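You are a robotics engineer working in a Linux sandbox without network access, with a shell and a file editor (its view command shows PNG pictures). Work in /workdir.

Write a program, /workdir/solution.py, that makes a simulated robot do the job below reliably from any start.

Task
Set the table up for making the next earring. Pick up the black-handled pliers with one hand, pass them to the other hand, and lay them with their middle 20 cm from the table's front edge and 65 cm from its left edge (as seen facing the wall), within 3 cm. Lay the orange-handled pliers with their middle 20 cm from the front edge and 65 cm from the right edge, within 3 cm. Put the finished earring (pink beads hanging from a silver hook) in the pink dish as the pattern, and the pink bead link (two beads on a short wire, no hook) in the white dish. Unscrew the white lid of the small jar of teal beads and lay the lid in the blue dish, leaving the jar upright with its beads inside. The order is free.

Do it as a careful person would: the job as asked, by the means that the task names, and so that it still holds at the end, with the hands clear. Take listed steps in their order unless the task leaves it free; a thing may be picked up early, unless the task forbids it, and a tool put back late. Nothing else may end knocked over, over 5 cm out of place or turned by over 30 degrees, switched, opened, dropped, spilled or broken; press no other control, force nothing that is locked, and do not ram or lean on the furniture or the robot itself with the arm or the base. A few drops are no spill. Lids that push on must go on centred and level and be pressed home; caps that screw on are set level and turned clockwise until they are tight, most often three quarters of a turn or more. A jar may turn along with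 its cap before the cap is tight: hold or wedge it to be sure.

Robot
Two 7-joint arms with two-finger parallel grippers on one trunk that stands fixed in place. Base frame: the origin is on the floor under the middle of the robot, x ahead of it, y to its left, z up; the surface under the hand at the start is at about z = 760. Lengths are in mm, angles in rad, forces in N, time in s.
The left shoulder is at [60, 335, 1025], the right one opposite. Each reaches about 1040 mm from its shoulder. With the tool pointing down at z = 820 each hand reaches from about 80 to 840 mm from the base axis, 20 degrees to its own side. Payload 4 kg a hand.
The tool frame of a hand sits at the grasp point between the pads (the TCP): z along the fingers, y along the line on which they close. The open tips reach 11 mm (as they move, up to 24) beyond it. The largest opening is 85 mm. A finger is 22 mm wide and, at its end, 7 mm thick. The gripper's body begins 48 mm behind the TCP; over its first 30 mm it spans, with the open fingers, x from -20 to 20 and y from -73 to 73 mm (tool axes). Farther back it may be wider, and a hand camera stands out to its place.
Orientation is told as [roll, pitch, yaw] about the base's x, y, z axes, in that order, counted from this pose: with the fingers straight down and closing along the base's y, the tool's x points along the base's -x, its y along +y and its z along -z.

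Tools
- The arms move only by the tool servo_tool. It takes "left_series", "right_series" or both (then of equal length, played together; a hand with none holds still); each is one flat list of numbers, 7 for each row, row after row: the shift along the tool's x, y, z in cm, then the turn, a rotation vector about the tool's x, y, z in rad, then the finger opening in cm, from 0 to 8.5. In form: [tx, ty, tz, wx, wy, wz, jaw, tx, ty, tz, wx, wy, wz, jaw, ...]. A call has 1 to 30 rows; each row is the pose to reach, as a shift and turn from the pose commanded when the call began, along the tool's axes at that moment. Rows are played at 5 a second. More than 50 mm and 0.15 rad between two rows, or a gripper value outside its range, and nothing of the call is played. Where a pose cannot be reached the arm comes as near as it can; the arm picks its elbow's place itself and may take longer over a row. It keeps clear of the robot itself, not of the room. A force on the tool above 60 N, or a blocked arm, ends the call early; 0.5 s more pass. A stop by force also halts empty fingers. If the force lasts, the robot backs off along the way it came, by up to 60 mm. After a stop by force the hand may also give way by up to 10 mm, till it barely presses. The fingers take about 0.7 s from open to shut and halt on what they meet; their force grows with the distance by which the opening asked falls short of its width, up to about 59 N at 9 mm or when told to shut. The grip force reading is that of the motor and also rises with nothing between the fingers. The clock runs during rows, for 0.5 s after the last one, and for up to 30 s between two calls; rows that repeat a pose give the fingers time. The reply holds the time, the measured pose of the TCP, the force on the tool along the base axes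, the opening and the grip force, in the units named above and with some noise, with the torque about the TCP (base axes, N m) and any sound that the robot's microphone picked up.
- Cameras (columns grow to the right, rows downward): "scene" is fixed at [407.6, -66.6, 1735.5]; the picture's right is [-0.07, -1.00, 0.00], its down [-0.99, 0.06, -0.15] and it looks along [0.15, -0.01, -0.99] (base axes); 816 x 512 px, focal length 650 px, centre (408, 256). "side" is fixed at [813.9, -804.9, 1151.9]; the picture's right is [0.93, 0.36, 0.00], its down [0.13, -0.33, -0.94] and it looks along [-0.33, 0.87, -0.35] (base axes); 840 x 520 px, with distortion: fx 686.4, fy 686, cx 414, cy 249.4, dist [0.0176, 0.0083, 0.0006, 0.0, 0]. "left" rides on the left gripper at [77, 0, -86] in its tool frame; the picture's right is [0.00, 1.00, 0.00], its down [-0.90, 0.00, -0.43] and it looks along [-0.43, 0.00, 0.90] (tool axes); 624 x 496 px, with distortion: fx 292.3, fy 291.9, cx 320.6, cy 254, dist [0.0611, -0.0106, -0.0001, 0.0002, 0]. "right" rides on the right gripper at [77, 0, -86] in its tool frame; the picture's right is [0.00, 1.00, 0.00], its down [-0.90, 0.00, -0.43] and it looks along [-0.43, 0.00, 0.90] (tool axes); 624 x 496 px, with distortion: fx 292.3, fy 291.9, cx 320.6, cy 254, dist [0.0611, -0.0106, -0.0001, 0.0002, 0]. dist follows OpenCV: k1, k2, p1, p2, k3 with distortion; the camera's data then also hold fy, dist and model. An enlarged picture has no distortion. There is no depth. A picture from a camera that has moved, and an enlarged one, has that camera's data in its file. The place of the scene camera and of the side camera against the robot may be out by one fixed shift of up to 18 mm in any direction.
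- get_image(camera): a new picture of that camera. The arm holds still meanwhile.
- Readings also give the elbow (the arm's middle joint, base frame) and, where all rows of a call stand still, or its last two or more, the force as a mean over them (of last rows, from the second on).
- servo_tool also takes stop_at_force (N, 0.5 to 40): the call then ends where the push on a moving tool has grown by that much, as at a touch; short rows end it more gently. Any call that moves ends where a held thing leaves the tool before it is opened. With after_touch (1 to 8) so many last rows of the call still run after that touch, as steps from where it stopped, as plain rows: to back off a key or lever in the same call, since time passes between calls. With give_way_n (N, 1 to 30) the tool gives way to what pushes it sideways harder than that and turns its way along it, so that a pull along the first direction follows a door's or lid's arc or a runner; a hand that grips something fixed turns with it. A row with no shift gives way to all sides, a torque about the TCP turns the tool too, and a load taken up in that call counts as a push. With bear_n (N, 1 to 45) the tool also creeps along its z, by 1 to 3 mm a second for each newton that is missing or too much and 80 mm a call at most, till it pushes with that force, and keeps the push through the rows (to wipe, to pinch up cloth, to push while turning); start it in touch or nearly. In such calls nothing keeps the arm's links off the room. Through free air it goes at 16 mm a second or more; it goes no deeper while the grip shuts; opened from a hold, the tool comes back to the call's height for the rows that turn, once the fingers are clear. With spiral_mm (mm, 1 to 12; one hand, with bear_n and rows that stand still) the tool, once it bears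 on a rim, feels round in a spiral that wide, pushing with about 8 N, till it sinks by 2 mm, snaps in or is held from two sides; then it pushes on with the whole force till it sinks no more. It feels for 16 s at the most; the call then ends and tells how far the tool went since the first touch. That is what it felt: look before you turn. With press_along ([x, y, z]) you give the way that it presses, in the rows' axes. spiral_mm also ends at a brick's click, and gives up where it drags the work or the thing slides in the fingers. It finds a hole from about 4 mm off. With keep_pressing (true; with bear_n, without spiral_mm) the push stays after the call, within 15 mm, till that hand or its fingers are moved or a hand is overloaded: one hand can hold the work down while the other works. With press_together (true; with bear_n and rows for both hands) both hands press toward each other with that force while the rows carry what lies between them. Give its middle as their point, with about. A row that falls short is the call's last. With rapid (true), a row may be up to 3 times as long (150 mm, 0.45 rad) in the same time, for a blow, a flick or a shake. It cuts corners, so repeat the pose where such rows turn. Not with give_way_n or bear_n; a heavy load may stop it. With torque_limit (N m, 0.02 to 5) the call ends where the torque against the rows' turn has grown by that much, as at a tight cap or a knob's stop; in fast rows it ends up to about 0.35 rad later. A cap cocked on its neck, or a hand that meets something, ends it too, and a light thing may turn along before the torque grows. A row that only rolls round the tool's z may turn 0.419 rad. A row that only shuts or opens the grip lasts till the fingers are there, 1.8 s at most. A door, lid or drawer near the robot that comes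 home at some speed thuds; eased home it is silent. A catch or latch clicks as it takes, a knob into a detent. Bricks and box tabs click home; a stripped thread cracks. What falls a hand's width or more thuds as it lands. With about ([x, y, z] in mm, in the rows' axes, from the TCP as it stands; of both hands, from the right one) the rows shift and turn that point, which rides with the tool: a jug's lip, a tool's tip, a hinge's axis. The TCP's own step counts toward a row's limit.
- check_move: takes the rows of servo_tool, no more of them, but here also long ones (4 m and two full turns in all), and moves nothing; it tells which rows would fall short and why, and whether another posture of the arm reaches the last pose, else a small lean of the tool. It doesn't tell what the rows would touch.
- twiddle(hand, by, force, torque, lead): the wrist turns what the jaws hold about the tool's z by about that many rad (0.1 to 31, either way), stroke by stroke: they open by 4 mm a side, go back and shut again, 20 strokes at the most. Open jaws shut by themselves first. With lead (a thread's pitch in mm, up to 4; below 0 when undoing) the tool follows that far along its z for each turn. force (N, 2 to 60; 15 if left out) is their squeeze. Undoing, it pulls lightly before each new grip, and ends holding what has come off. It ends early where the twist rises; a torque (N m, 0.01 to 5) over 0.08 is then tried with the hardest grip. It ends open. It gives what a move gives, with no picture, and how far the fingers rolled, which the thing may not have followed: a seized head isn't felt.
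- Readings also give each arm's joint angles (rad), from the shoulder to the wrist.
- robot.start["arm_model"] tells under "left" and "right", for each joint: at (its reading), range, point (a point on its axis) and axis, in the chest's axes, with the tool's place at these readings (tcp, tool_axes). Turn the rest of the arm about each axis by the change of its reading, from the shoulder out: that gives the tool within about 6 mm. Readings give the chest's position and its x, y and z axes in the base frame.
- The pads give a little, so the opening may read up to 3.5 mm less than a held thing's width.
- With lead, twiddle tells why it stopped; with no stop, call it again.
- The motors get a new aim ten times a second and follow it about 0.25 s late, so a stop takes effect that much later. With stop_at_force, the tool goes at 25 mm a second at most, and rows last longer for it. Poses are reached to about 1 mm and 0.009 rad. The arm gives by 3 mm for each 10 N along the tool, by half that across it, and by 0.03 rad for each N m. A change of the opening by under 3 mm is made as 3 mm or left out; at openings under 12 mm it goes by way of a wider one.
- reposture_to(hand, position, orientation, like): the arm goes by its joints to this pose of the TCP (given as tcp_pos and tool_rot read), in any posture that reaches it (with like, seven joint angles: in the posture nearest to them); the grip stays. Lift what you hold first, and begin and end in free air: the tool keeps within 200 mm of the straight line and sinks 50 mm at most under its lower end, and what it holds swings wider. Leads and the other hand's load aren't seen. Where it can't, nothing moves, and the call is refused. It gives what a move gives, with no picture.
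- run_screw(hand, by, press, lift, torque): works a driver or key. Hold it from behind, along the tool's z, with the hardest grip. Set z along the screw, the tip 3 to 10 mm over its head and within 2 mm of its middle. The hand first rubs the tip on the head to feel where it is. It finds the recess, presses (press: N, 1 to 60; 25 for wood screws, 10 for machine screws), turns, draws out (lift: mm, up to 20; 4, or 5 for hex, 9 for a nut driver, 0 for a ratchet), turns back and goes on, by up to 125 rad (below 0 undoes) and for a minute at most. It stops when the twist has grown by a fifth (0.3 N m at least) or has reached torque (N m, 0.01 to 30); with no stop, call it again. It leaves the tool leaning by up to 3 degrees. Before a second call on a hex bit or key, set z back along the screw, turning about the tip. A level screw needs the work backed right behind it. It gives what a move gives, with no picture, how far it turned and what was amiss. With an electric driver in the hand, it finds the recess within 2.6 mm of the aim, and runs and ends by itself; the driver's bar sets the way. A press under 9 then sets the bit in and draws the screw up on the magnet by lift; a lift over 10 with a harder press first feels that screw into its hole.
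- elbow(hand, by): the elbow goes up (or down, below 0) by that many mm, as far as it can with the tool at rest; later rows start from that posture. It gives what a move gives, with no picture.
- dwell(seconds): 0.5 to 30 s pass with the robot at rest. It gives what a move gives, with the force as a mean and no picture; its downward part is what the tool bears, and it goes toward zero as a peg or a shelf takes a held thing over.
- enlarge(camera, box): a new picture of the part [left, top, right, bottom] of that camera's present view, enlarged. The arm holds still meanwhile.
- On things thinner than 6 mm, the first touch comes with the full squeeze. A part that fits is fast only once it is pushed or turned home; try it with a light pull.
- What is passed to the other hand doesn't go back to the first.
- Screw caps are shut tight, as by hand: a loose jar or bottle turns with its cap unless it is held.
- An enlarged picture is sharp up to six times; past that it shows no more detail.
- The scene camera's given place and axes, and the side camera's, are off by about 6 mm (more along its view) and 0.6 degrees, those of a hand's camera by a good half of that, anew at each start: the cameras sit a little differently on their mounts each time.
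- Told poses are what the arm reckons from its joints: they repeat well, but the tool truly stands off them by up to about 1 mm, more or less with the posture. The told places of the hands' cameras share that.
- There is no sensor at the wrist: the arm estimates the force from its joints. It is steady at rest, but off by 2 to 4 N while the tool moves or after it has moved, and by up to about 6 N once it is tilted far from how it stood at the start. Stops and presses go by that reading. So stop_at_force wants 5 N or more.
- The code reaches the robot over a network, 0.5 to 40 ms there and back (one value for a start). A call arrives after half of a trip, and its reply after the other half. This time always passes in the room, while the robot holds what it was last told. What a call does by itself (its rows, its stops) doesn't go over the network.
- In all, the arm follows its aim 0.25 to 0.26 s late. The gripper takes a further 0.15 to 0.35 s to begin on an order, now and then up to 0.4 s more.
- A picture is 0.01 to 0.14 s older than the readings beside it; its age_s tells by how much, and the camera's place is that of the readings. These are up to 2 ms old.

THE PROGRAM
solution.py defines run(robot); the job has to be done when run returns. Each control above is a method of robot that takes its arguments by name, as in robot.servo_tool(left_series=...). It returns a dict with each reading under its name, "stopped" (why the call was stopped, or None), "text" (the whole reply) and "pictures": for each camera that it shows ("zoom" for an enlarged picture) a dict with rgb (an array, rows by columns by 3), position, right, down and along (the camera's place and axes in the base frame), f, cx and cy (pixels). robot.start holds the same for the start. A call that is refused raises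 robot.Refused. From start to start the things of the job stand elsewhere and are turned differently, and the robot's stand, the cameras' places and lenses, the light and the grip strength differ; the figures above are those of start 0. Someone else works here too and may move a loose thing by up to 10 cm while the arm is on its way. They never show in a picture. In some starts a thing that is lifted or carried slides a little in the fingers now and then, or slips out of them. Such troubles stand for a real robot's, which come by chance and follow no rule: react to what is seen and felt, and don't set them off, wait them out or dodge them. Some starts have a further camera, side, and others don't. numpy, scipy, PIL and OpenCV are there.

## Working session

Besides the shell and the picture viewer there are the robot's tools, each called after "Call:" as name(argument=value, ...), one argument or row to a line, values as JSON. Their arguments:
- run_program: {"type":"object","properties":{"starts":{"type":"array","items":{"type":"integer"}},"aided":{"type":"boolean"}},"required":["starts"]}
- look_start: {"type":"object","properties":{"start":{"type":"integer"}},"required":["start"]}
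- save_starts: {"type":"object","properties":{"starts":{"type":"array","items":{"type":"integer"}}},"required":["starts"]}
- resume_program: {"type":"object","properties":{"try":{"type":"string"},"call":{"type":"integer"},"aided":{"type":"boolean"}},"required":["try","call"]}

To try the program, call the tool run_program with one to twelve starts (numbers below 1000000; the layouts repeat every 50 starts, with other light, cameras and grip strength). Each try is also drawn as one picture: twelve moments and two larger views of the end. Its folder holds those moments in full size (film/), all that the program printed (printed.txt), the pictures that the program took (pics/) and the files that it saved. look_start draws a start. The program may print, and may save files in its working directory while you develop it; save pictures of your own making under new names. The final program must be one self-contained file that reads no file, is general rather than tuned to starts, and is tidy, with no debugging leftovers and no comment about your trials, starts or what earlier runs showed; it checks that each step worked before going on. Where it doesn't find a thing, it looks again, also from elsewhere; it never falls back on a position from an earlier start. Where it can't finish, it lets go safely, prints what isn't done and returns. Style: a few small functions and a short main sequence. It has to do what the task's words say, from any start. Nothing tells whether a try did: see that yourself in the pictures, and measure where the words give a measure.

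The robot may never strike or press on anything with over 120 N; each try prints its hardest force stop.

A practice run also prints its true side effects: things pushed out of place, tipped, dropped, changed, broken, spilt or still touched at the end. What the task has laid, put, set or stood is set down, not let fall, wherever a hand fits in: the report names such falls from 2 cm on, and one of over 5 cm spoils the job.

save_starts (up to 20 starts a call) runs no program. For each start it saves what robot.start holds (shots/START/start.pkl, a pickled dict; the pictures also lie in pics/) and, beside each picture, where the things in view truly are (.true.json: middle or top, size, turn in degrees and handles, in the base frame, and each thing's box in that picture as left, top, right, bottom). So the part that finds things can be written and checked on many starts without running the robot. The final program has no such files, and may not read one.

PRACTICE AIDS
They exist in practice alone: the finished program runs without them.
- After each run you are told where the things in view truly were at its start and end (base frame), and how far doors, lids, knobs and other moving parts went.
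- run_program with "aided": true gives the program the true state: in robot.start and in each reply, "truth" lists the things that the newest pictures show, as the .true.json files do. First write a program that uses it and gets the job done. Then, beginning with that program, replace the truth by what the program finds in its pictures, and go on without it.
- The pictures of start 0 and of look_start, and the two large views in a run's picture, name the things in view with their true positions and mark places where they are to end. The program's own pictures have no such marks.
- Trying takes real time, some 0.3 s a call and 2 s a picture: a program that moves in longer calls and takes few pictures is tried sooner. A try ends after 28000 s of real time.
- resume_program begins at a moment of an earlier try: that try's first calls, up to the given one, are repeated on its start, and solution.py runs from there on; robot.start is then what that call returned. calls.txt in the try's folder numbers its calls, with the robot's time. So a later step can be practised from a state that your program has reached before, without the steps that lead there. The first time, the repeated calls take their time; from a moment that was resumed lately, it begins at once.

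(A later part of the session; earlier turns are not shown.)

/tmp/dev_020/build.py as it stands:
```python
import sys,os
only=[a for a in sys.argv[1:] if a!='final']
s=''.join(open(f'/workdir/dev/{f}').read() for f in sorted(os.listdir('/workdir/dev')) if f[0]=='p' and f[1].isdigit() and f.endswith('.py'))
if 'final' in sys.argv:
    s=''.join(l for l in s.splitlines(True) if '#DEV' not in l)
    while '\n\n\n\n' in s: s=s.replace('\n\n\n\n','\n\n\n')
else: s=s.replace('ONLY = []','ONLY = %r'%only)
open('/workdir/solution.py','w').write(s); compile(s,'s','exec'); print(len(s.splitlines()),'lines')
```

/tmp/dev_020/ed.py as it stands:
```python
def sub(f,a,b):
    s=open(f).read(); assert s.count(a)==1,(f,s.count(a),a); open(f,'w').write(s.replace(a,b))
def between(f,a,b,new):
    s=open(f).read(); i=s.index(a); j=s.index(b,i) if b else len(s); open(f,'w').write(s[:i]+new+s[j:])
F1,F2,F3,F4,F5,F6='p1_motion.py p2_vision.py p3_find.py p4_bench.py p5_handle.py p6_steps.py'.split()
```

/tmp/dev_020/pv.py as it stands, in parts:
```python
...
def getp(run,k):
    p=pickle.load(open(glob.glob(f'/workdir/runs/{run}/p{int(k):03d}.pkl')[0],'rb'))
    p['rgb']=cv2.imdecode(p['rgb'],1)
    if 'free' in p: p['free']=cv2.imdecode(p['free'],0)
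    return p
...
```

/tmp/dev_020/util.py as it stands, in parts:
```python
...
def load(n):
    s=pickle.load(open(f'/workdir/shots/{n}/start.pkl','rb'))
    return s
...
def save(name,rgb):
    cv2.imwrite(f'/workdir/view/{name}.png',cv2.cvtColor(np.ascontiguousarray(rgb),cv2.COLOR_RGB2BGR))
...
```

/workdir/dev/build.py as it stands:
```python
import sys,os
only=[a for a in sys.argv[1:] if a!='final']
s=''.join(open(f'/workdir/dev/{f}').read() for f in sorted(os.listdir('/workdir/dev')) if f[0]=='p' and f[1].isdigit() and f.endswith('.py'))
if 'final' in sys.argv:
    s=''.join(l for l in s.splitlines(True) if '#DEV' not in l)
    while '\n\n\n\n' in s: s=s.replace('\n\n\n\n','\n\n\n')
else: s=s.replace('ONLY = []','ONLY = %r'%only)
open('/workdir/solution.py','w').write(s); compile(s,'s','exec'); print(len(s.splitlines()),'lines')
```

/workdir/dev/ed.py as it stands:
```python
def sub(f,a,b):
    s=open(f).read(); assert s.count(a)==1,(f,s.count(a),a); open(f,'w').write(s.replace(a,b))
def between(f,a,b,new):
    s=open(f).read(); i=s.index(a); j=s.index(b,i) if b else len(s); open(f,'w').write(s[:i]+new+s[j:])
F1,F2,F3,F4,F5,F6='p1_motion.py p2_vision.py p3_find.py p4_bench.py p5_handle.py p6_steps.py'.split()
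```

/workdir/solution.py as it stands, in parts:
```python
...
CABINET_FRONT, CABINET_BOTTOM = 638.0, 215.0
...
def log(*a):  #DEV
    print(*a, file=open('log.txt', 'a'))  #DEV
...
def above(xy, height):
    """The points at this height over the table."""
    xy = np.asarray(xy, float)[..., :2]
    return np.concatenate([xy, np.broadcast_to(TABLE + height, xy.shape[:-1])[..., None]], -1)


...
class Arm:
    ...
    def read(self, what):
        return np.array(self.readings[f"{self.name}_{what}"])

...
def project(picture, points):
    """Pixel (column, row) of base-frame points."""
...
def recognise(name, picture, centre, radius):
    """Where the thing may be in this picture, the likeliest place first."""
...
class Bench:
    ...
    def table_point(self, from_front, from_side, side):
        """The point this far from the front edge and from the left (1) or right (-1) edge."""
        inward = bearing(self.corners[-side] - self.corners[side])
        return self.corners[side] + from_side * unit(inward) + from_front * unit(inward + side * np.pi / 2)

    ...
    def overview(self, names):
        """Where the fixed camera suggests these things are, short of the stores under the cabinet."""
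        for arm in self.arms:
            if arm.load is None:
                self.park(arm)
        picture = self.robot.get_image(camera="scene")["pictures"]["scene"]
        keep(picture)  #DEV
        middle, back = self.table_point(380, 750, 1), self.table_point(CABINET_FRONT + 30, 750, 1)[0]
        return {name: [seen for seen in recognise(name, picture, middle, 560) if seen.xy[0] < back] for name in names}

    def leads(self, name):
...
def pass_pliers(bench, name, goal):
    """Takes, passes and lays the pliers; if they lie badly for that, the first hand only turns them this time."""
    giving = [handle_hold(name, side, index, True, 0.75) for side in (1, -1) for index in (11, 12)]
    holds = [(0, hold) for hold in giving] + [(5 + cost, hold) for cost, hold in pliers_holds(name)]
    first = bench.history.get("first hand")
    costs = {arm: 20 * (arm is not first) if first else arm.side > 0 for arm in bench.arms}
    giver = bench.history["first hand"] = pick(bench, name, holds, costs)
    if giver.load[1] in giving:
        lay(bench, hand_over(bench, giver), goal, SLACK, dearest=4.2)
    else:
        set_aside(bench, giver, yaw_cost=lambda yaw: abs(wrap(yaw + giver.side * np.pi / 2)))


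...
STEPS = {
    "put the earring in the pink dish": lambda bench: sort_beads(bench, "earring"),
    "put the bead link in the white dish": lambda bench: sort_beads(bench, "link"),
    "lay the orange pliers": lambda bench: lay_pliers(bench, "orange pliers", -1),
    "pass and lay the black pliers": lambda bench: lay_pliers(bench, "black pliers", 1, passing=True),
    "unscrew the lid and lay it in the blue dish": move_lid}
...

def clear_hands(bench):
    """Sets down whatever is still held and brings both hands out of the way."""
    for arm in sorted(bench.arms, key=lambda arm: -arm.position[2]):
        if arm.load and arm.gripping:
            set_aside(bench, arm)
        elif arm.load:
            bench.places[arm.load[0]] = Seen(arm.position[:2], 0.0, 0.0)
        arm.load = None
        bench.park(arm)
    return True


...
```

View /workdir/view/a.png

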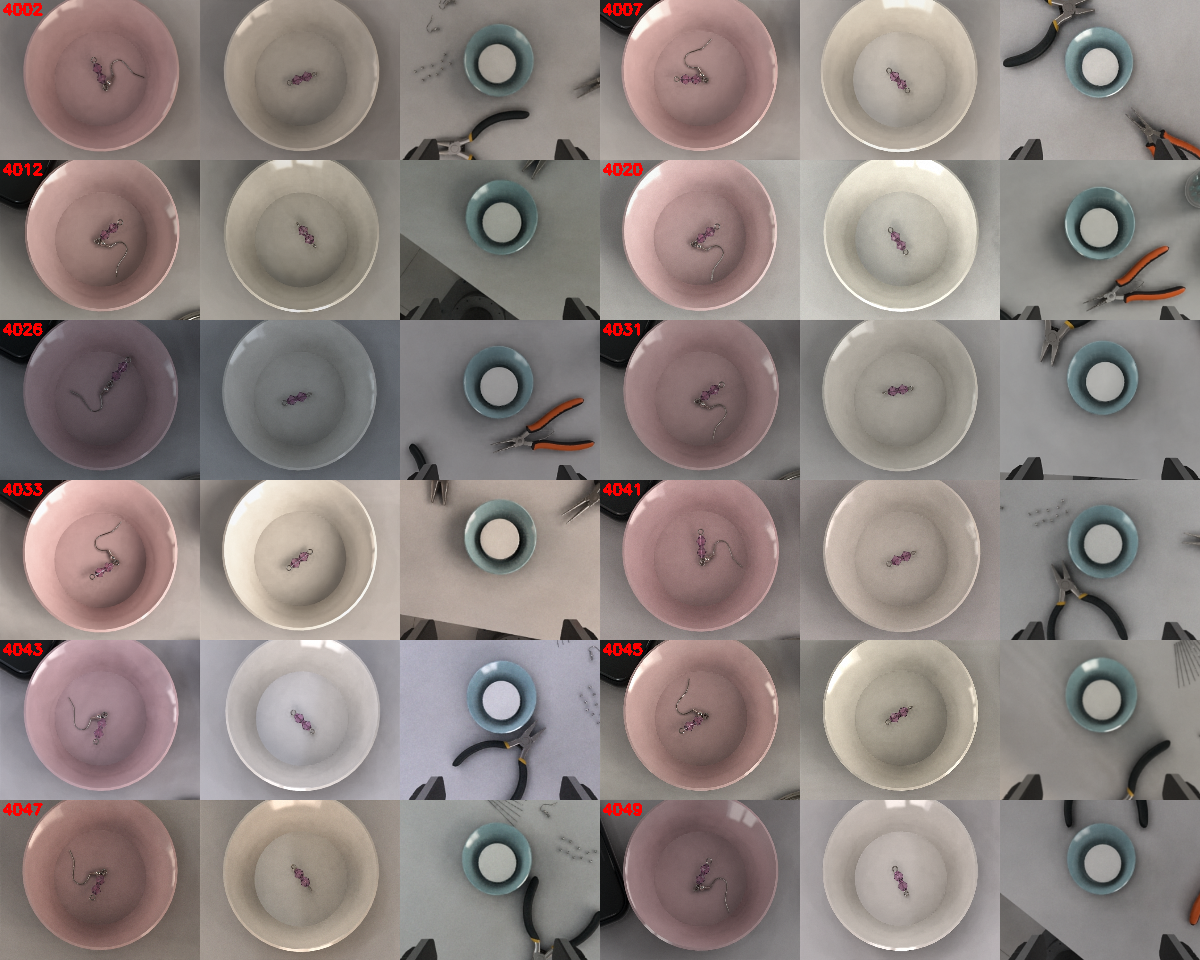

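```bash
cd /workdir; sed -n 22,72p runs/044_start4049/log.txt | cut -c1-230; echo; sed -n 84,112p runs/044_start4041/log.txt | cut -c1-200
```

```text
pic 8
mount [ 2.64 -0.57  1.51 -0.  ]
corner -1 [ 299.5 -649.5] 0.5017749
    24.9 right [ 430.9 -469.5 1039.8] [ 0.9  0.5 -0.2] [-69.  26.  -0.] F [1.9 0.7 0.2] T [-0.1   0.17 -0.13] jaw 85.1 0.1 [ 0.59  1.08 -1.48]  
pic 9
===== put the earring in the pink dish
pic 10
    36.1 left [259.9  89.4 870.6] [-2.1  2.7  0.6] [-134.   20.    0.] F [0.  1.1 1.2] T [-0.24 -0.18  0.03] jaw 85.1 0.0 [-1.1   2.05 -3.06]  
    36.8 left [260.   89.5 870.6] [-2.   2.8  0.6] [-134.   20.    0.] F [0.7 1.4 1.5] T [-0.27 -0.15  0.03] jaw 85.1 0.1 [-1.1   2.05 -3.06]  
pic 11
glance left [206.  28.] []
spot earring []
check left left hand would fall short: row 1, 2 (row 1: joint 6, 7 at its end (1 is at the shoulder); short by 25.0 mm and 0.0 rad; another posture of the arm reaches the last pose)
check left left hand would fall short: row 1, 2, 3, 4, 5, 6, 7, 8, 9, 10, 17 (row 1: joint 6, 7 at its end (1 is at the shoulder); short by 2.0 mm and 0.122 rad; another posture of the arm reaches the last pose)
detour 1
    38.1 left [259.6  90.5 879.6] [ -0.4   1.  -80.4] [-134.   20.    0.] F [0.2 0.2 0.6] T [-0.19 -0.11 -0.1 ] jaw 85.1 0.1 [-1.08  2.05 -3.06]  
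check left left hand would fall short: row 1 (row 1: joint 6, 7 at its end (1 is at the shoulder); short by 41.0 mm and 0.0 rad; another posture of the arm reaches the last pose)
check left left hand would fall short: row 1, 2 (row 1: joint 6, 7 at its end (1 is at the shoulder); short by 26.0 mm and 0.0 rad; another posture of the arm reaches the last pose)
check left left hand would fall short: row 1, 2, 3, 4, 5, 6, 7, 8, 9, 10, 17 (row 1: joint 6, 7 at its end (1 is at the shoulder); short by 2.0 mm and 0.122 rad; another posture of the arm reaches the last pose)
detour 2
    39.0 left [259.5  91.6 888.3] [ -0.1   1.1 -71.7] [-134.   21.    1.] F [-0.4 -0.5  0. ] T [ 0.02 -0.12  0.03] jaw 85.1 0.0 [-1.06  2.05 -3.06]  
    39.8 left [259.2  93.5 898. ] [  15.  -190.8  -32. ] [-134.   21.    1.] F [-0.3  0.9  0.4] T [-0.11 -0.19  0.05] jaw 85.1 0.1 [-1.03  2.06 -3.06]  
TROUBLE row 1 steps farther than a row can; nothing moved
    44.8 left [ 428.9  569.9 1042.1] [-1.1 -0.1  2.1] [69. 25. -0.] F [ 0.1 -1.9 -0.6] T [ 0.1  -0.12  0.04] jaw 85.1 0.0 [ 0.05  0.85 -0.68]  
    45.5 left [ 429.8  570.2 1039.9] [-0.2  0.2 -0.1] [69. 26. -0.] F [ 0.9 -0.7 -0.2] T [-0.06  0.01  0.11] jaw 85.1 0.0 [ 0.05  0.84 -0.7 ]  
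pic 12
    51.6 left [839.6  82.2 868.3] [-1.2 -0.8 -1.7] [-18.  31.  -0.] F [1.1 1.1 1.3] T [-0.25  0.12 -0.14] jaw 85.1 0.1 [-0.27  0.69  0.15]  
pic 13
glance left [944.  50.] []
pic 14
spot earring [([950.3, 42.5], 149, 0.99)]
plan 2.41 left [-3.9  0.   0. ] [ 3.14  0.85  5.7  14.  ] [950.3  42.5] 149
    54.2 left [928.9  51.4 870.1] [0.3 0.5 0.1] [-31.  48.   0.] F [0.9 3.8 1.5] T [-0.3   0.16 -0.44] jaw 85.1 0.1 [-0.33  0.45  0.6 ]  
pic 15
glance left [950.  43.] []
pic 16
spot earring [([951.0, 42.3], 149, 0.97)]
plan 2.24 left [-3.9  0.   0. ] [ 3.14  0.85  5.7  14.  ] [951.   42.3] 149
    56.6 left [928.1  45.4 869.8] [-0.4 -0.5  0.5] [-31.  49.   0.] F [1.4 1.7 1.7] T [-0.11  0.21 -0.15] jaw 14.5 0.1 [-0.33  0.43  0.59]  
    57.6 left [945.1  45.4 824.3] [ 0.1 -0.5 -0. ] [-31.  49.   0.] F [1.4 3.2 1.2] T [-0.25  0.24 -0.48] jaw 14.5 0.0 [-0.33  0.45  0.61]  
    59.9 left [946.   46.6 802.3] [ 1.   0.7 23.7] [-31.  49.   1.] F [0.1 1.  2.4] T [ 0.13  0.13 -0.2 ] jaw 14.5 0.1 [-0.33  0.42  0.62] stopped in row 9 (left hand): the force on the tool changed by as much as was asked; the co
TROUBLE something is in the way
    61.2 left [929.3  47.7 869.5] [ 0.1  1.1 -0.5] [-31.  49.   0.] F [1.4 1.9 1.2] T [-0.11  0.31 -0.37] jaw 14.5 0.0 [-0.32  0.44  0.59]  
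    65.8 left [ 431.3  572.  1039.6] [ 1.3  2.  -0.4] [69. 25. -0.] F [1.  0.2 0.3] T [-0.15 -0.09  0.  ] jaw 84.9 0.0 [-0.15  0.86 -0.48]  
===== put the bead link in the white dish
pic 17
    71.9 left [840.8  82.5 870. ] [-0.  -0.5 -0. ] [-18.  32.  -0.] F [1.  1.4 2.3] T [ 0.    0.24 -0.11] jaw 84.9 0.1 [-0.49  0.72  0.26]  
pic 18
glance left [944.  50.] []
pic 19
spot link []

plan 4.42 left [-21.8   0.    0. ] [ 0.   0.   5.7 14. ] [671.1 -25.7] -99
    60.0 left [673.7 -14.8 869.6] [0.9 0.2 0.4] [-99.   0.  -0.] F [ 0.  -0.1 -1.1] T [ 0.07 -0.09 -0.08] jaw 14.3 0.0 [0.73 1.61 1.06]  
    61.0 left [672.2 -14.7 824.1] [-0.6  0.3 -0.2] [-99.   0.  -0.] F [-0.1 -0.5 -0.6] T [ 0.1  -0.11  0.08] jaw 14.3 0.1 [0.73 1.5  1.02]  
    63.9 left [673.7 -15.  788.8] [ 0.9  0.  10.2] [-99.   0.   0.] F [ 1.2 -3.5  1.4] T [ 0.42 -0.01  0.13] jaw 14.3 0.0 [0.73 1.43 1.  ] stopped in row 12 (left hand): the force on the tool changed 
    64.8 left [673.7 -15.  788.8] [ 0.   0.  -0.3] [-99.   0.   0.] F [ 0.8 -3.3  0.9] T [ 0.4  -0.02  0.13] jaw 14.3 0.0 [0.73 1.43 1.  ]  
pic 35
pic 36
pose (36, 'earring', [673.7, -15.0, 788.8], [0.0, 0.005, 1.417], 14.3, [671.1095570862843, -25.70557718545007], -1.7245022563940173, 0.0, 0.0)
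    66.2 left [673.2 -15.  788.9] [-0.5  0.   0.1] [-99.   0.   0.] F [-0.1 -2.8 -0.3] T [ 0.36 -0.13  0.03] jaw 3.1 0.1 [0.73 1.43 1.  ]  
    67.7 left [673.2 -14.9 788.9] [0.  0.1 0. ] [-99.   0.   0.] F [-0.2 -3.1 -0.9] T [ 0.37 -0.13  0.05] jaw 13.9 0.0 [0.73 1.43 1.  ]  
TROUBLE the fingers closed on nothing
    69.0 left [672.6 -15.1 870.6] [-0.6 -0.2  0.6] [-99.   0.   0.] F [ 0.6 -1.  -2.2] T [0.21 0.03 0.04] jaw 13.9 0.1 [0.7  1.6  1.06]  
    74.7 left [ 440.9  543.2 1032.2] [ 0.4 -1.4 -0.4] [62. 24.  0.] F [-0.4 -1.7  1. ] T [ 0.12 -0.28  0.17] jaw 85.3 0.1 [ 0.42  0.89 -1.01]  
    75.6 left [ 429.5  569.9 1040.8] [-0.5 -0.1  0.8] [69. 25. -0.] F [ 1.4 -2.8 -1.7] T [ 0.5  -0.16  0.23] jaw 85.3 0.1 [ 0.45  0.93 -1.09]  
    78.9 right [598.3 -62.3 869.4] [-0.3  0.1 -0.6] [27. 20.  0.] F [-0.7  1.3  0.3] T [-0.32 -0.07 -0.19] jaw 85.3 0.1 [ 1.03  0.8  -0.76]  
pic 37
glance right [671. -26.] []
pic 38
spot earring [([671.2, -26.2], -102, 0.98)]
plan 4.39 right [ 0.2 -0.   0. ] [ 3.14  0.    5.7  14.  ] [671.2 -26.2] -102
    82.2 right [661.5 -68.3 869.9] [-0.7 -0.5 -0.1] [78. -0.  0.] F [ 0.6  2.1 -0.6] T [-0.33  0.17 -0.03] jaw 85.3 0.0 [0.95 1.52 0.56]  
pic 39
glance right [671. -26.] []
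pic 40
spot earring [([671.4, -26.5], -101, 0.96)]
plan 4.36 right [ 0.2 -0.   0. ] [ 3.14  0.    5.7  14.  ] [671.4 -26.5] -101
    84.8 right [674.7 -15.5 869.3] [1.2 0.4 0.1] [79. -0.  0.] F [ 1.2  0.8 -0.3] T [-0.29  0.17 -0.08] jaw 13.6 0.1 [0.95 1.61 0.65]  
    85.7 right [673.4 -16.5 824.2] [-0.1 -0.6 -0.1] [79. -0.  0.] F [-0.2  0.7  0.3] T [-0.1   0.03 -0.12] jaw 13.6 0.0 [0.99 1.52 0.59]  
    89.7 right [674.6 -15.7 784.3] [1.1 0.2 5.7] [79. -0.  0.] F [0.2 0.8 1.6] T [-0.1  -0.02 -0.18] jaw 13.6 0.0 [0.99 1.45 0.58] stopped in row 17 (right hand): the force on the tool changed by as m
```

```bash
cd /workdir; grep -n "^plan\|=====\|stopped in" runs/044_start4049/log.txt | cut -c1-200 | sed -n 1,60p | grep -A8 "earring in" ; cat dev/pv.py; python - <<'E'
import pickle,cv2,numpy as np
ims=[]
for k in (13,15):
    p=pickle.load(open('runs/044_start4049/p%03d.pkl'%k,'rb'))
    ims.append(cv2.imdecode(p['rgb'],1)[...,::-1])
cv2.imwrite('view/a.png',np.hstack(ims))
E
```

```text
27:===== put the earring in the pink dish
53:plan 2.41 left [-3.9  0.   0. ] [ 3.14  0.85  5.7  14.  ] [950.3  42.5] 149
59:plan 2.24 left [-3.9  0.   0. ] [ 3.14  0.85  5.7  14.  ] [951.   42.3] 149
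62:    59.9 left [946.   46.6 802.3] [ 1.   0.7 23.7] [-31.  49.   1.] F [0.1 1.  2.4] T [ 0.13  0.13 -0.2 ] jaw 14.5 0.1 [-0.33  0.42  0.62] stopped in row 9 (left hand): the force on the tool change
66:===== put the bead link in the white dish
90:plan 0.71 left [ 6. -0.  0.] [ 3.14  0.    5.7  14.  ] [744.  195.3] -156
96:plan 0.68 left [ 6. -0.  0.] [ 3.14  0.    5.7  14.  ] [743.7 194.9] -156
99:   107.4 left [748.3 196.7 784.4] [ 0.  -0.3  5.8] [24.  0. -0.] F [-0.1  0.1  2.9] T [-0.06 -0.12  0.11] jaw 13.6 0.2 [ 0.47  1.36 -0.76] stopped in row 16 (left hand): the force on the tool chang
106:plan 0.45 left [ 6. -0.  0.] [ 3.14  0.    5.7  14.  ] [ 420.2 -155.4] 120
--
301:===== put the earring in the pink dish
307:plan 4.36 left [-4.2  0.   0. ] [ 3.14  0.95  5.7  14.  ] [950.6  42.6] 149
313:plan 4.24 left [-3.9  0.   0. ] [ 3.14  0.85  5.7  14.  ] [950.7  42.2] 149
323:plan 0.27 left [-3.9  0.   0. ] [ 3.14  0.85  5.7  14.  ] [ 754.2 -158.2] 120
328:plan 0.15 left [-3.9  0.   0. ] [ 3.14  0.85  5.7  14.  ] [ 761.5 -164.4] 120
342:===== put the bead link in the white dish
352:===== lay the orange pliers
359:===== pass and lay the black pliers
366:===== unscrew the lid and lay it in the blue dish
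import sys,glob,pickle,cv2,numpy as np
sys.path.insert(0,'/workdir/dev')
from util import save,montage,small
def getp(run,k):
    p=pickle.load(open(glob.glob(f'/workdir/runs/{run}/p{int(k):03d}.pkl')[0],'rb'))
    p['rgb']=cv2.imdecode(p['rgb'],1)
    if 'free' in p: p['free']=cv2.imdecode(p['free'],0)
    return p
if __name__=='__main__':
    ims=[]; run=sys.argv[1]
    for k in sys.argv[3:]:
        if ':' in k: run,k=k.split(':')
        p=getp(run,k); im=p['rgb'].copy()
        if 'free' in p: im[cv2.morphologyEx(p['free'],cv2.MORPH_GRADIENT,np.ones((2,2)))>0]=(255,255,0)
        cv2.putText(im,k,(5,25),0,.8,(255,0,0),2); ims.append(small(im,float(sys.argv[2])))
    save('a',montage(ims,min(len(ims),int(1900/ims[0].shape[1]))))
```

View /workdir/view/a.png

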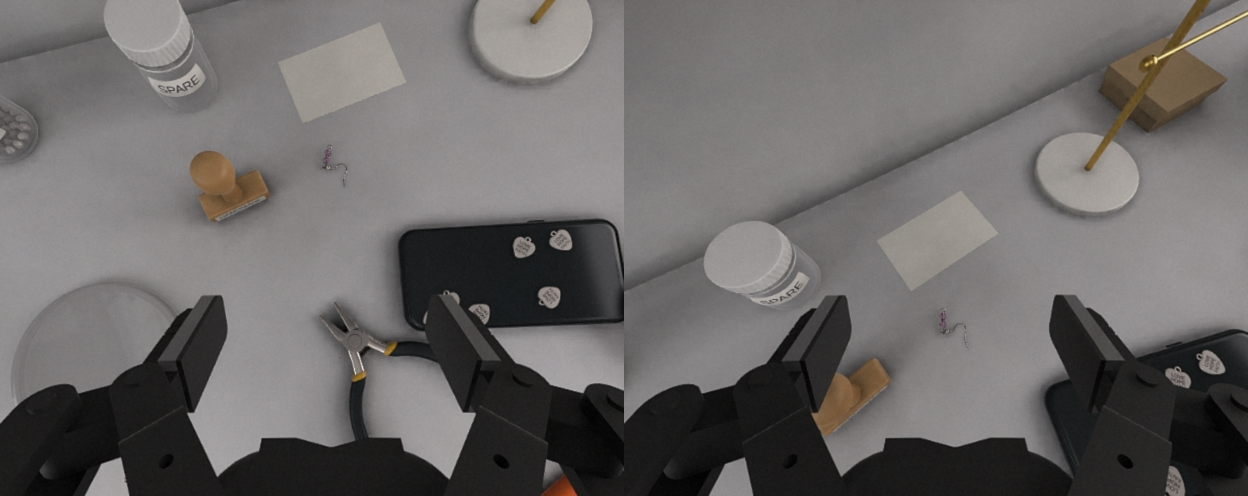

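```bash
cd /workdir; sed -n 301,322p runs/044_start4049/log.txt | cut -c1-200; grep -h -B3 -A1 "something is in the way" runs/040_start49/log.txt | cut -c1-200; cd dev; python - <<'E'
import sys,re
sys.path.insert(0,'/workdir')
import numpy as np,cv2
import solution as S
from pv import getp
from util import save,montage
L=open('/workdir/runs/044_start4049/log.txt').read().splitlines()
ks=[int(l.split()[1]) for l in L[301:312] if l.startswith('pic')]
print(ks)
ims=[]
for k in (13,ks[0]):
    p=getp('044_start4049',k)
    g=np.mgrid[1010:860:-0.25,200:0:-0.25].transpose(1,2,0)
    uv=S.project(p,S.above(g.reshape(-1,2),10)).reshape(*g.shape).astype(np.float32)
    ims.append(cv2.remap(p['rgb'],uv[...,0],uv[...,1],cv2.INTER_CUBIC))
save('a',np.hstack(ims))
E
```

```text
===== put the earring in the pink dish
   397.2 left [847.2  76.5 869.2] [-0.1  0.3 -0.8] [-18.  31.   0.] F [1.2 0.3 0.8] T [-0.03  0.07 -0.08] jaw 85.1 0.1 [-0.24  0.72  0.13]  
pic 51
glance left [951.  42.] []
pic 52
spot earring [([950.6, 42.6], 149, 0.98)]
plan 4.36 left [-4.2  0.   0. ] [ 3.14  0.95  5.7  14.  ] [950.6  42.6] 149
   399.7 left [926.6  56.9 870.6] [-0.3  0.3  0.6] [-31.  55.   0.] F [1.1 1.7 1.8] T [ 0.14  0.23 -0.22] jaw 85.1 0.0 [-0.27  0.21  0.69]  
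pic 53
glance left [951.  43.] []
pic 54
spot earring [([950.7, 42.2], 149, 0.96)]
plan 4.24 left [-3.9  0.   0. ] [ 3.14  0.85  5.7  14.  ] [950.7  42.2] 149
   402.3 left [928.8  45.6 870. ] [ 0.2 -0.3  0.7] [-31.  49.   0.] F [1.3 2.6 2.4] T [-0.04  0.31 -0.39] jaw 14.5 0.1 [-0.27  0.44  0.55]  
   403.3 left [944.   45.3 823.2] [-0.6 -0.6 -1.1] [-31.  49.  -0.] F [1.  2.2 2.8] T [ 0.04  0.31 -0.34] jaw 14.5 0.1 [-0.26  0.44  0.56]  
   407.2 left [945.7  46.1 783.9] [1.1 0.2 5.3] [-31.  49.   0.] F [-1.1  2.5  8. ] T [ 0.07  0.44 -0.3 ] jaw 14.5 0.2 [-0.27  0.39  0.6 ]  
   408.2 left [945.7  46.1 783.9] [ 0.   0.  -0.3] [-31.  49.   0.] F [-1.1  2.6  7.8] T [ 0.06  0.4  -0.29] jaw 14.5 0.3 [-0.27  0.39  0.6 ]  
pic 55
pic 56
pose (56, 'earring', [945.7, 46.1, 783.9], [0.0, 0.855, 2.604], 14.5, [950.6772232819461, 42.21736374063935], 2.601766025241342, 0.8500000000000001, 3.141592653589793)
   410.1 left [946.2  45.9 783.8] [ 0.5 -0.2 -0.1] [-31.  49.   0.] F [0.8 2.1 6.4] T [-0.03  0.28 -0.28] jaw 5.5 54.5 [-0.27  0.39  0.61]  
   411.4 left [928.7  46.2 864.8] [-0.5  0.3 -4. ] [-31.  49.  -0.] F [1.7 1.6 0.9] T [-0.08  0.19 -0.23] jaw 5.5 54.3 [-0.25  0.43  0.55]  
    57.9 left [928.   44.8 869.6] [-0.6 -0.5  0.3] [-31.  49.   0.] F [ 0.5  2.6 -1.1] T [-0.29  0.15 -0.14] jaw 14.5 0.0 [0.74 0.49 0.06]  
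    58.9 left [945.   44.7 823.7] [ 0.3 -0.6 -0.6] [-31.  49.  -0.] F [ 0.1  2.3 -1.2] T [-0.13  0.12 -0.05] jaw 14.5 0.2 [0.72 0.5  0.15]  
    61.1 left [945.8  44.7 802.1] [ 1.1 -0.6 23.5] [-32.  49.   1.] F [1.5 3.6 0.1] T [-0.28  0.29 -0.26] jaw 14.5 0.0 [0.72 0.46 0.15] stopped in row 8 (left hand): the force on the tool changed by a
TROUBLE something is in the way
    62.4 left [928.8  45.4 870.4] [-0.5  0.7  0.4] [-32.  49.   1.] F [-0.3  2.2  1. ] T [ 0.04  0.16 -0.09] jaw 14.5 0.1 [0.71 0.48 0.07]  
[51, 52, 53, 54]
```

View /workdir/view/a.png

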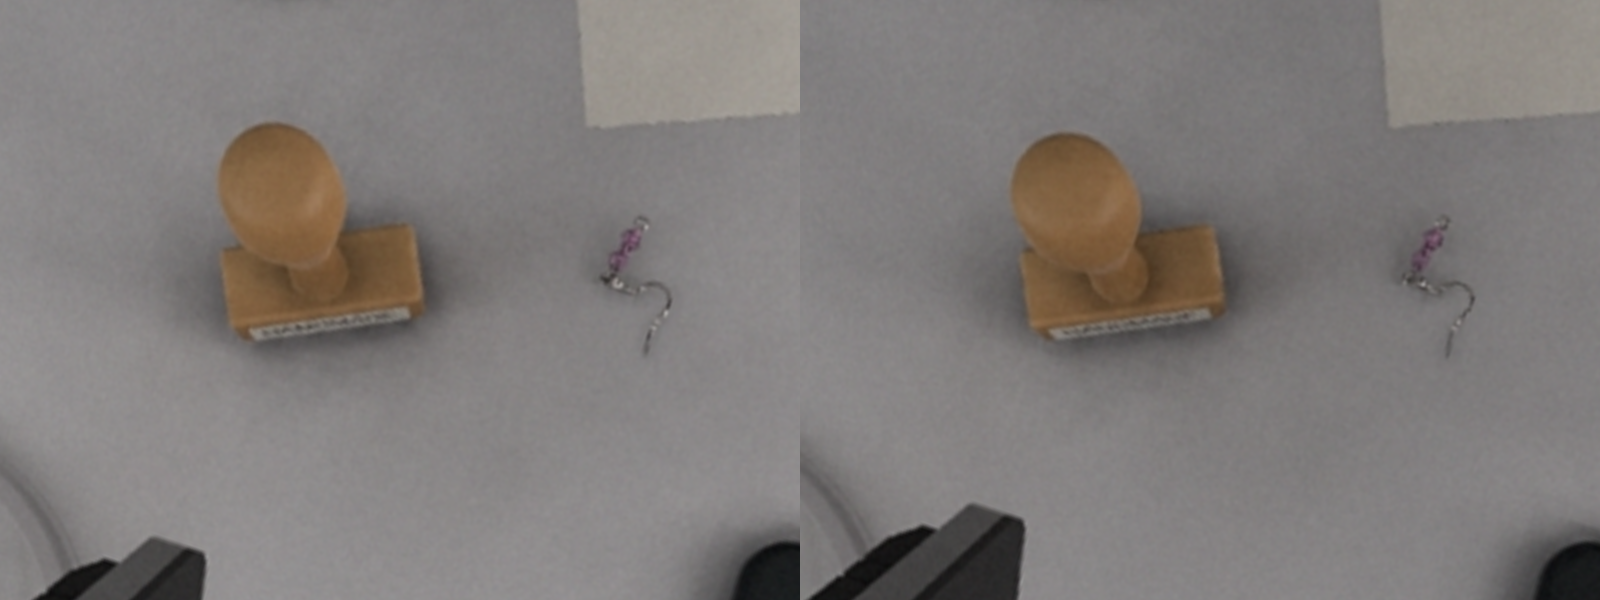

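```bash
cd /workdir/dev; cat > e3.py <<'E'
from ed import *
sub(F4,'''        """Where the fixed camera suggests these things are, short of the stores under the cabinet."""''','''        """Where the fixed camera suggests these things are on the table, short of the stores under the cabinet."""''')
sub(F4,'''        middle, back = self.table_point(380, 750, 1), self.table_point(CABINET_FRONT + 30, 750, 1)[0]
        return {name: [seen for seen in recognise(name, picture, middle, 560) if seen.xy[0] < back] for name in names}
''','''        front, middle, back = (self.table_point(depth, 750, 1) for depth in (-15, 380, CABINET_FRONT + 30))
        return {name: [seen for seen in recognise(name, picture, middle, 560) if front[0] < seen.xy[0] < back[0]]
                for name in names}
''')
E
python e3.py && python build.py && cd .. && python - <<'E'
s=open('solution.py').read()
a='holds = [(0, hold) for hold in giving] +'
assert s.count(a)==1
s=s.replace(a,'holds = [(0, hold) for hold in giving if "first hand" in bench.history] +')
a='def clear_hands(bench):'
s=s.replace(a,'STEPS = {k: v for k, v in STEPS.items() if "black" in k}\n\n\n'+a)
open('solution.py','w').write(s)
E
```

```text
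1461 lines
```

Call:
run_program(
  starts=[4145,4103,4131],
)

```text
start 4145: the program ran to its end; ended at 182 s after 124 calls; force stops 0; side effects: none; picture: runs/045_start4145/film.png
truly, at the start (base frame, mm): flat-nose pliers middle [739.0, -14.0, 765.0], turned -90.0 degrees; work table top [650.0, 50.0, 760.0], turned -90.0 degrees; round-nose pliers middle [644.0, -54.0, 766.0], turned -90.0 degrees; sorting dish middle [710.0, -210.0, 772.0], turned -90.0 degrees; bead link middle [694.0, 146.0, 763.0], turned 114.0 degrees; sorting dish middle [600.0, -200.0, 772.0], turned -90.0 degrees; teal bead jar middle [480.0, -190.0, 789.0], turned -90.0 degrees; sorting dish middle [468.0, 275.0, 772.0], turned 77.0 degrees; jar lid middle [480.0, -190.0, 815.0], turned -90.0 degrees; sponge middle [580.0, -480.0, 776.0]; brass bangle middle [620.0, -370.0, 762.0], turned -90.0 degrees; steel bangle middle [650.0, -285.0, 762.0], turned -90.0 degrees; water jug middle [630.0, -625.0, 832.0], turned -70.0 degrees; gift box lid middle [770.0, -310.0, 781.0], turned -90.0 degrees; ear hook middle [593.0, 205.0, 761.0], turned -35.0 degrees; ear hook middle [605.0, 126.0, 761.0], turned -29.0 degrees
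truly, at the end (base frame, mm): flat-nose pliers middle [454.0, 158.0, 765.0], turned 66.0 degrees; work table top [650.0, 50.0, 760.0], turned -90.0 degrees; round-nose pliers middle [644.0, -54.0, 766.0], turned -90.0 degrees; sorting dish middle [710.0, -210.0, 772.0], turned -90.0 degrees; bead link middle [694.0, 146.0, 763.0], turned 114.0 degrees; sorting dish middle [600.0, -200.0, 772.0], turned -90.0 degrees; teal bead jar middle [480.0, -190.0, 789.0], turned -90.0 degrees; sorting dish middle [468.0, 275.0, 772.0], turned 77.0 degrees; kitchen scale tare button middle [524.0, 615.0, 779.0], slid to -0.0 (shut 0.0, open 2.0); sponge middle [580.0, -480.0, 776.0]; water jug middle [630.0, -625.0, 832.0], turned -70.0 degrees; kitchen scale middle [610.0, 670.0, 769.0], turned -90.0 degrees; brass bangle middle [620.0, -370.0, 762.0], turned -90.0 degrees; jar lid middle [480.0, -190.0, 815.0], turned -90.0 degrees; steel bangle middle [650.0, -285.0, 762.0], turned -90.0 degrees; teardrop pendant mould middle [750.0, 580.0, 764.0], turned -90.0 degrees
truly, parts that move: kitchen scale tare button slides from 0 (shut) to 2 (open) mm: -0 at the start, -0 to -0 on the way, -0 at the end; cleaner start key slides from 0 (shut) to 2 (open) mm: -0 at the start, -0 to -0 on the way, -0 at the end; flat-nose pliers handle turns from 0 (shut) to 24 (open) degrees: -0 at the start, -0 to -0 on the way, -0 at the end; round-nose pliers handle turns from 0 (shut) to 15 (open) degrees: -0 at the start, -0 to -0 on the way, -0 at the end; bead drop turns from -125 (shut) to 125 (open) degrees: -101.7 at the start, -101.7 to -101.7 on the way, -101.7 at the end

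start 4103: the program ran to its end; ended at 166 s after 120 calls; force stops 0; side effects: none; picture: runs/045_start4103/film.png
truly, at the start (base frame, mm): flat-nose pliers middle [789.0, -14.0, 765.0], turned -90.0 degrees; work table top [700.0, 50.0, 760.0], turned -90.0 degrees; round-nose pliers middle [652.0, -70.0, 766.0], turned -90.0 degrees; bead earring middle [583.0, 226.0, 761.0], turned -166.0 degrees; sorting dish middle [760.0, -210.0, 772.0], turned -90.0 degrees; bead link middle [744.0, 146.0, 763.0], turned 114.0 degrees; sorting dish middle [422.0, -257.0, 772.0], turned -1.0 degrees; teal bead jar middle [530.0, -190.0, 789.0], turned -90.0 degrees; sorting dish middle [405.0, -56.0, 772.0], turned -177.0 degrees; bead drop middle [593.0, 236.0, 763.0], turned to -101.7 degrees (shut -125.0, open 125.0); jar lid middle [530.0, -190.0, 815.0], turned -90.0 degrees; ear hook middle [643.0, 205.0, 761.0], turned -35.0 degrees; ear hook middle [655.0, 126.0, 761.0], turned -29.0 degrees; head pin middle [618.0, 264.0, 761.0], turned 160.0 degrees; head pin middle [622.0, 264.0, 761.0], turned 164.0 degrees; head pin middle [626.0, 263.0, 761.0], turned 169.0 degrees
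truly, at the end (base frame, mm): flat-nose pliers middle [505.0, 160.0, 765.0], turned 66.0 degrees; work table top [700.0, 50.0, 760.0], turned -90.0 degrees; round-nose pliers middle [652.0, -70.0, 766.0], turned -90.0 degrees; bead earring middle [583.0, 226.0, 761.0], turned -166.0 degrees; sorting dish middle [760.0, -210.0, 772.0], turned -90.0 degrees; bead link middle [744.0, 146.0, 763.0], turned 114.0 degrees; sorting dish middle [422.0, -257.0, 772.0], turned -1.0 degrees; teal bead jar middle [530.0, -190.0, 789.0], turned -90.0 degrees; sorting dish middle [405.0, -56.0, 772.0], turned -177.0 degrees; sponge middle [630.0, -480.0, 776.0]; water jug middle [680.0, -625.0, 832.0], turned -70.0 degrees; jar lid middle [530.0, -190.0, 815.0], turned -90.0 degrees; brass bangle middle [670.0, -370.0, 762.0], turned -90.0 degrees; steel bangle middle [700.0, -285.0, 762.0], turned -90.0 degrees
truly, parts that move: bead drop turns from -125 (shut) to 125 (open) degrees: -101.7 at the start, -101.7 to -101.7 on the way, -101.7 at the end; round-nose pliers handle turns from 0 (shut) to 15 (open) degrees: -0 at the start, -0 to -0 on the way, -0 at the end; kitchen scale tare button slides from 0 (shut) to 2 (open) mm: -0 at the start, -0 to -0 on the way, -0 at the end; cleaner start key slides from 0 (shut) to 2 (open) mm: -0 at the start, -0 to -0 on the way, -0 at the end; flat-nose pliers handle turns from 0 (shut) to 24 (open) degrees: -0 at the start, -0 to -0 on the way, -0 at the end

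start 4131: the program ran to its end; ended at 164 s after 120 calls; force stops 0; side effects: none; picture: runs/045_start4131/film.png
truly, at the start (base frame, mm): flat-nose pliers middle [839.0, -14.0, 765.0], turned -90.0 degrees; work table top [750.0, 50.0, 760.0], turned -90.0 degrees; round-nose pliers middle [751.0, -39.0, 766.0], turned -90.0 degrees; sorting dish middle [810.0, -210.0, 772.0], turned -90.0 degrees; bead link middle [794.0, 146.0, 763.0], turned 114.0 degrees; sorting dish middle [545.0, -370.0, 772.0], turned 19.0 degrees; teal bead jar middle [580.0, -190.0, 789.0], turned -90.0 degrees; sorting dish middle [473.0, 87.0, 772.0], turned 43.0 degrees; jar lid middle [580.0, -190.0, 815.0], turned -90.0 degrees; brass bangle middle [720.0, -370.0, 762.0], turned -90.0 degrees; steel bangle middle [750.0, -285.0, 762.0], turned -90.0 degrees; sponge middle [680.0, -480.0, 776.0]; round-nose pliers handle middle [725.0, -43.0, 766.0], turned to -0.0 degrees (shut 0.0, open 15.0)
truly, at the end (base frame, mm): flat-nose pliers middle [563.0, 159.0, 765.0], turned 50.0 degrees; work table top [750.0, 50.0, 760.0], turned -90.0 degrees; round-nose pliers middle [751.0, -39.0, 766.0], turned -90.0 degrees; sorting dish middle [810.0, -210.0, 772.0], turned -90.0 degrees; bead link middle [794.0, 146.0, 763.0], turned 114.0 degrees; sorting dish middle [545.0, -370.0, 772.0], turned 19.0 degrees; teal bead jar middle [580.0, -190.0, 789.0], turned -90.0 degrees; sorting dish middle [473.0, 87.0, 772.0], turned 43.0 degrees; kitchen scale tare button middle [624.0, 615.0, 779.0], slid to -0.0 (shut 0.0, open 2.0); sponge middle [680.0, -480.0, 776.0]; jar lid middle [580.0, -190.0, 815.0], turned -90.0 degrees; water jug middle [730.0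, -625.0, 832.0], turned -70.0 degrees; kitchen scale middle [710.0, 670.0, 769.0], turned -90.0 degrees; brass bangle middle [720.0, -370.0, 762.0], turned -90.0 degrees
truly, parts that move: round-nose pliers handle turns from 0 (shut) to 15 (open) degrees: -0 at the start, -0 to -0 on the way, -0 at the end; kitchen scale tare button slides from 0 (shut) to 2 (open) mm: -0 at the start, -0 to -0 on the way, -0 at the end; flat-nose pliers handle turns from 0 (shut) to 24 (open) degrees: -0 at the start, -0 to -0 on the way, -0 at the end; bead drop turns from -125 (shut) to 125 (open) degrees: -101.7 at the start, -101.7 to -101.7 on the way, -101.7 at the end
```

```bash
cd /workdir/dev; python build.py
```

```text
1461 lines
```

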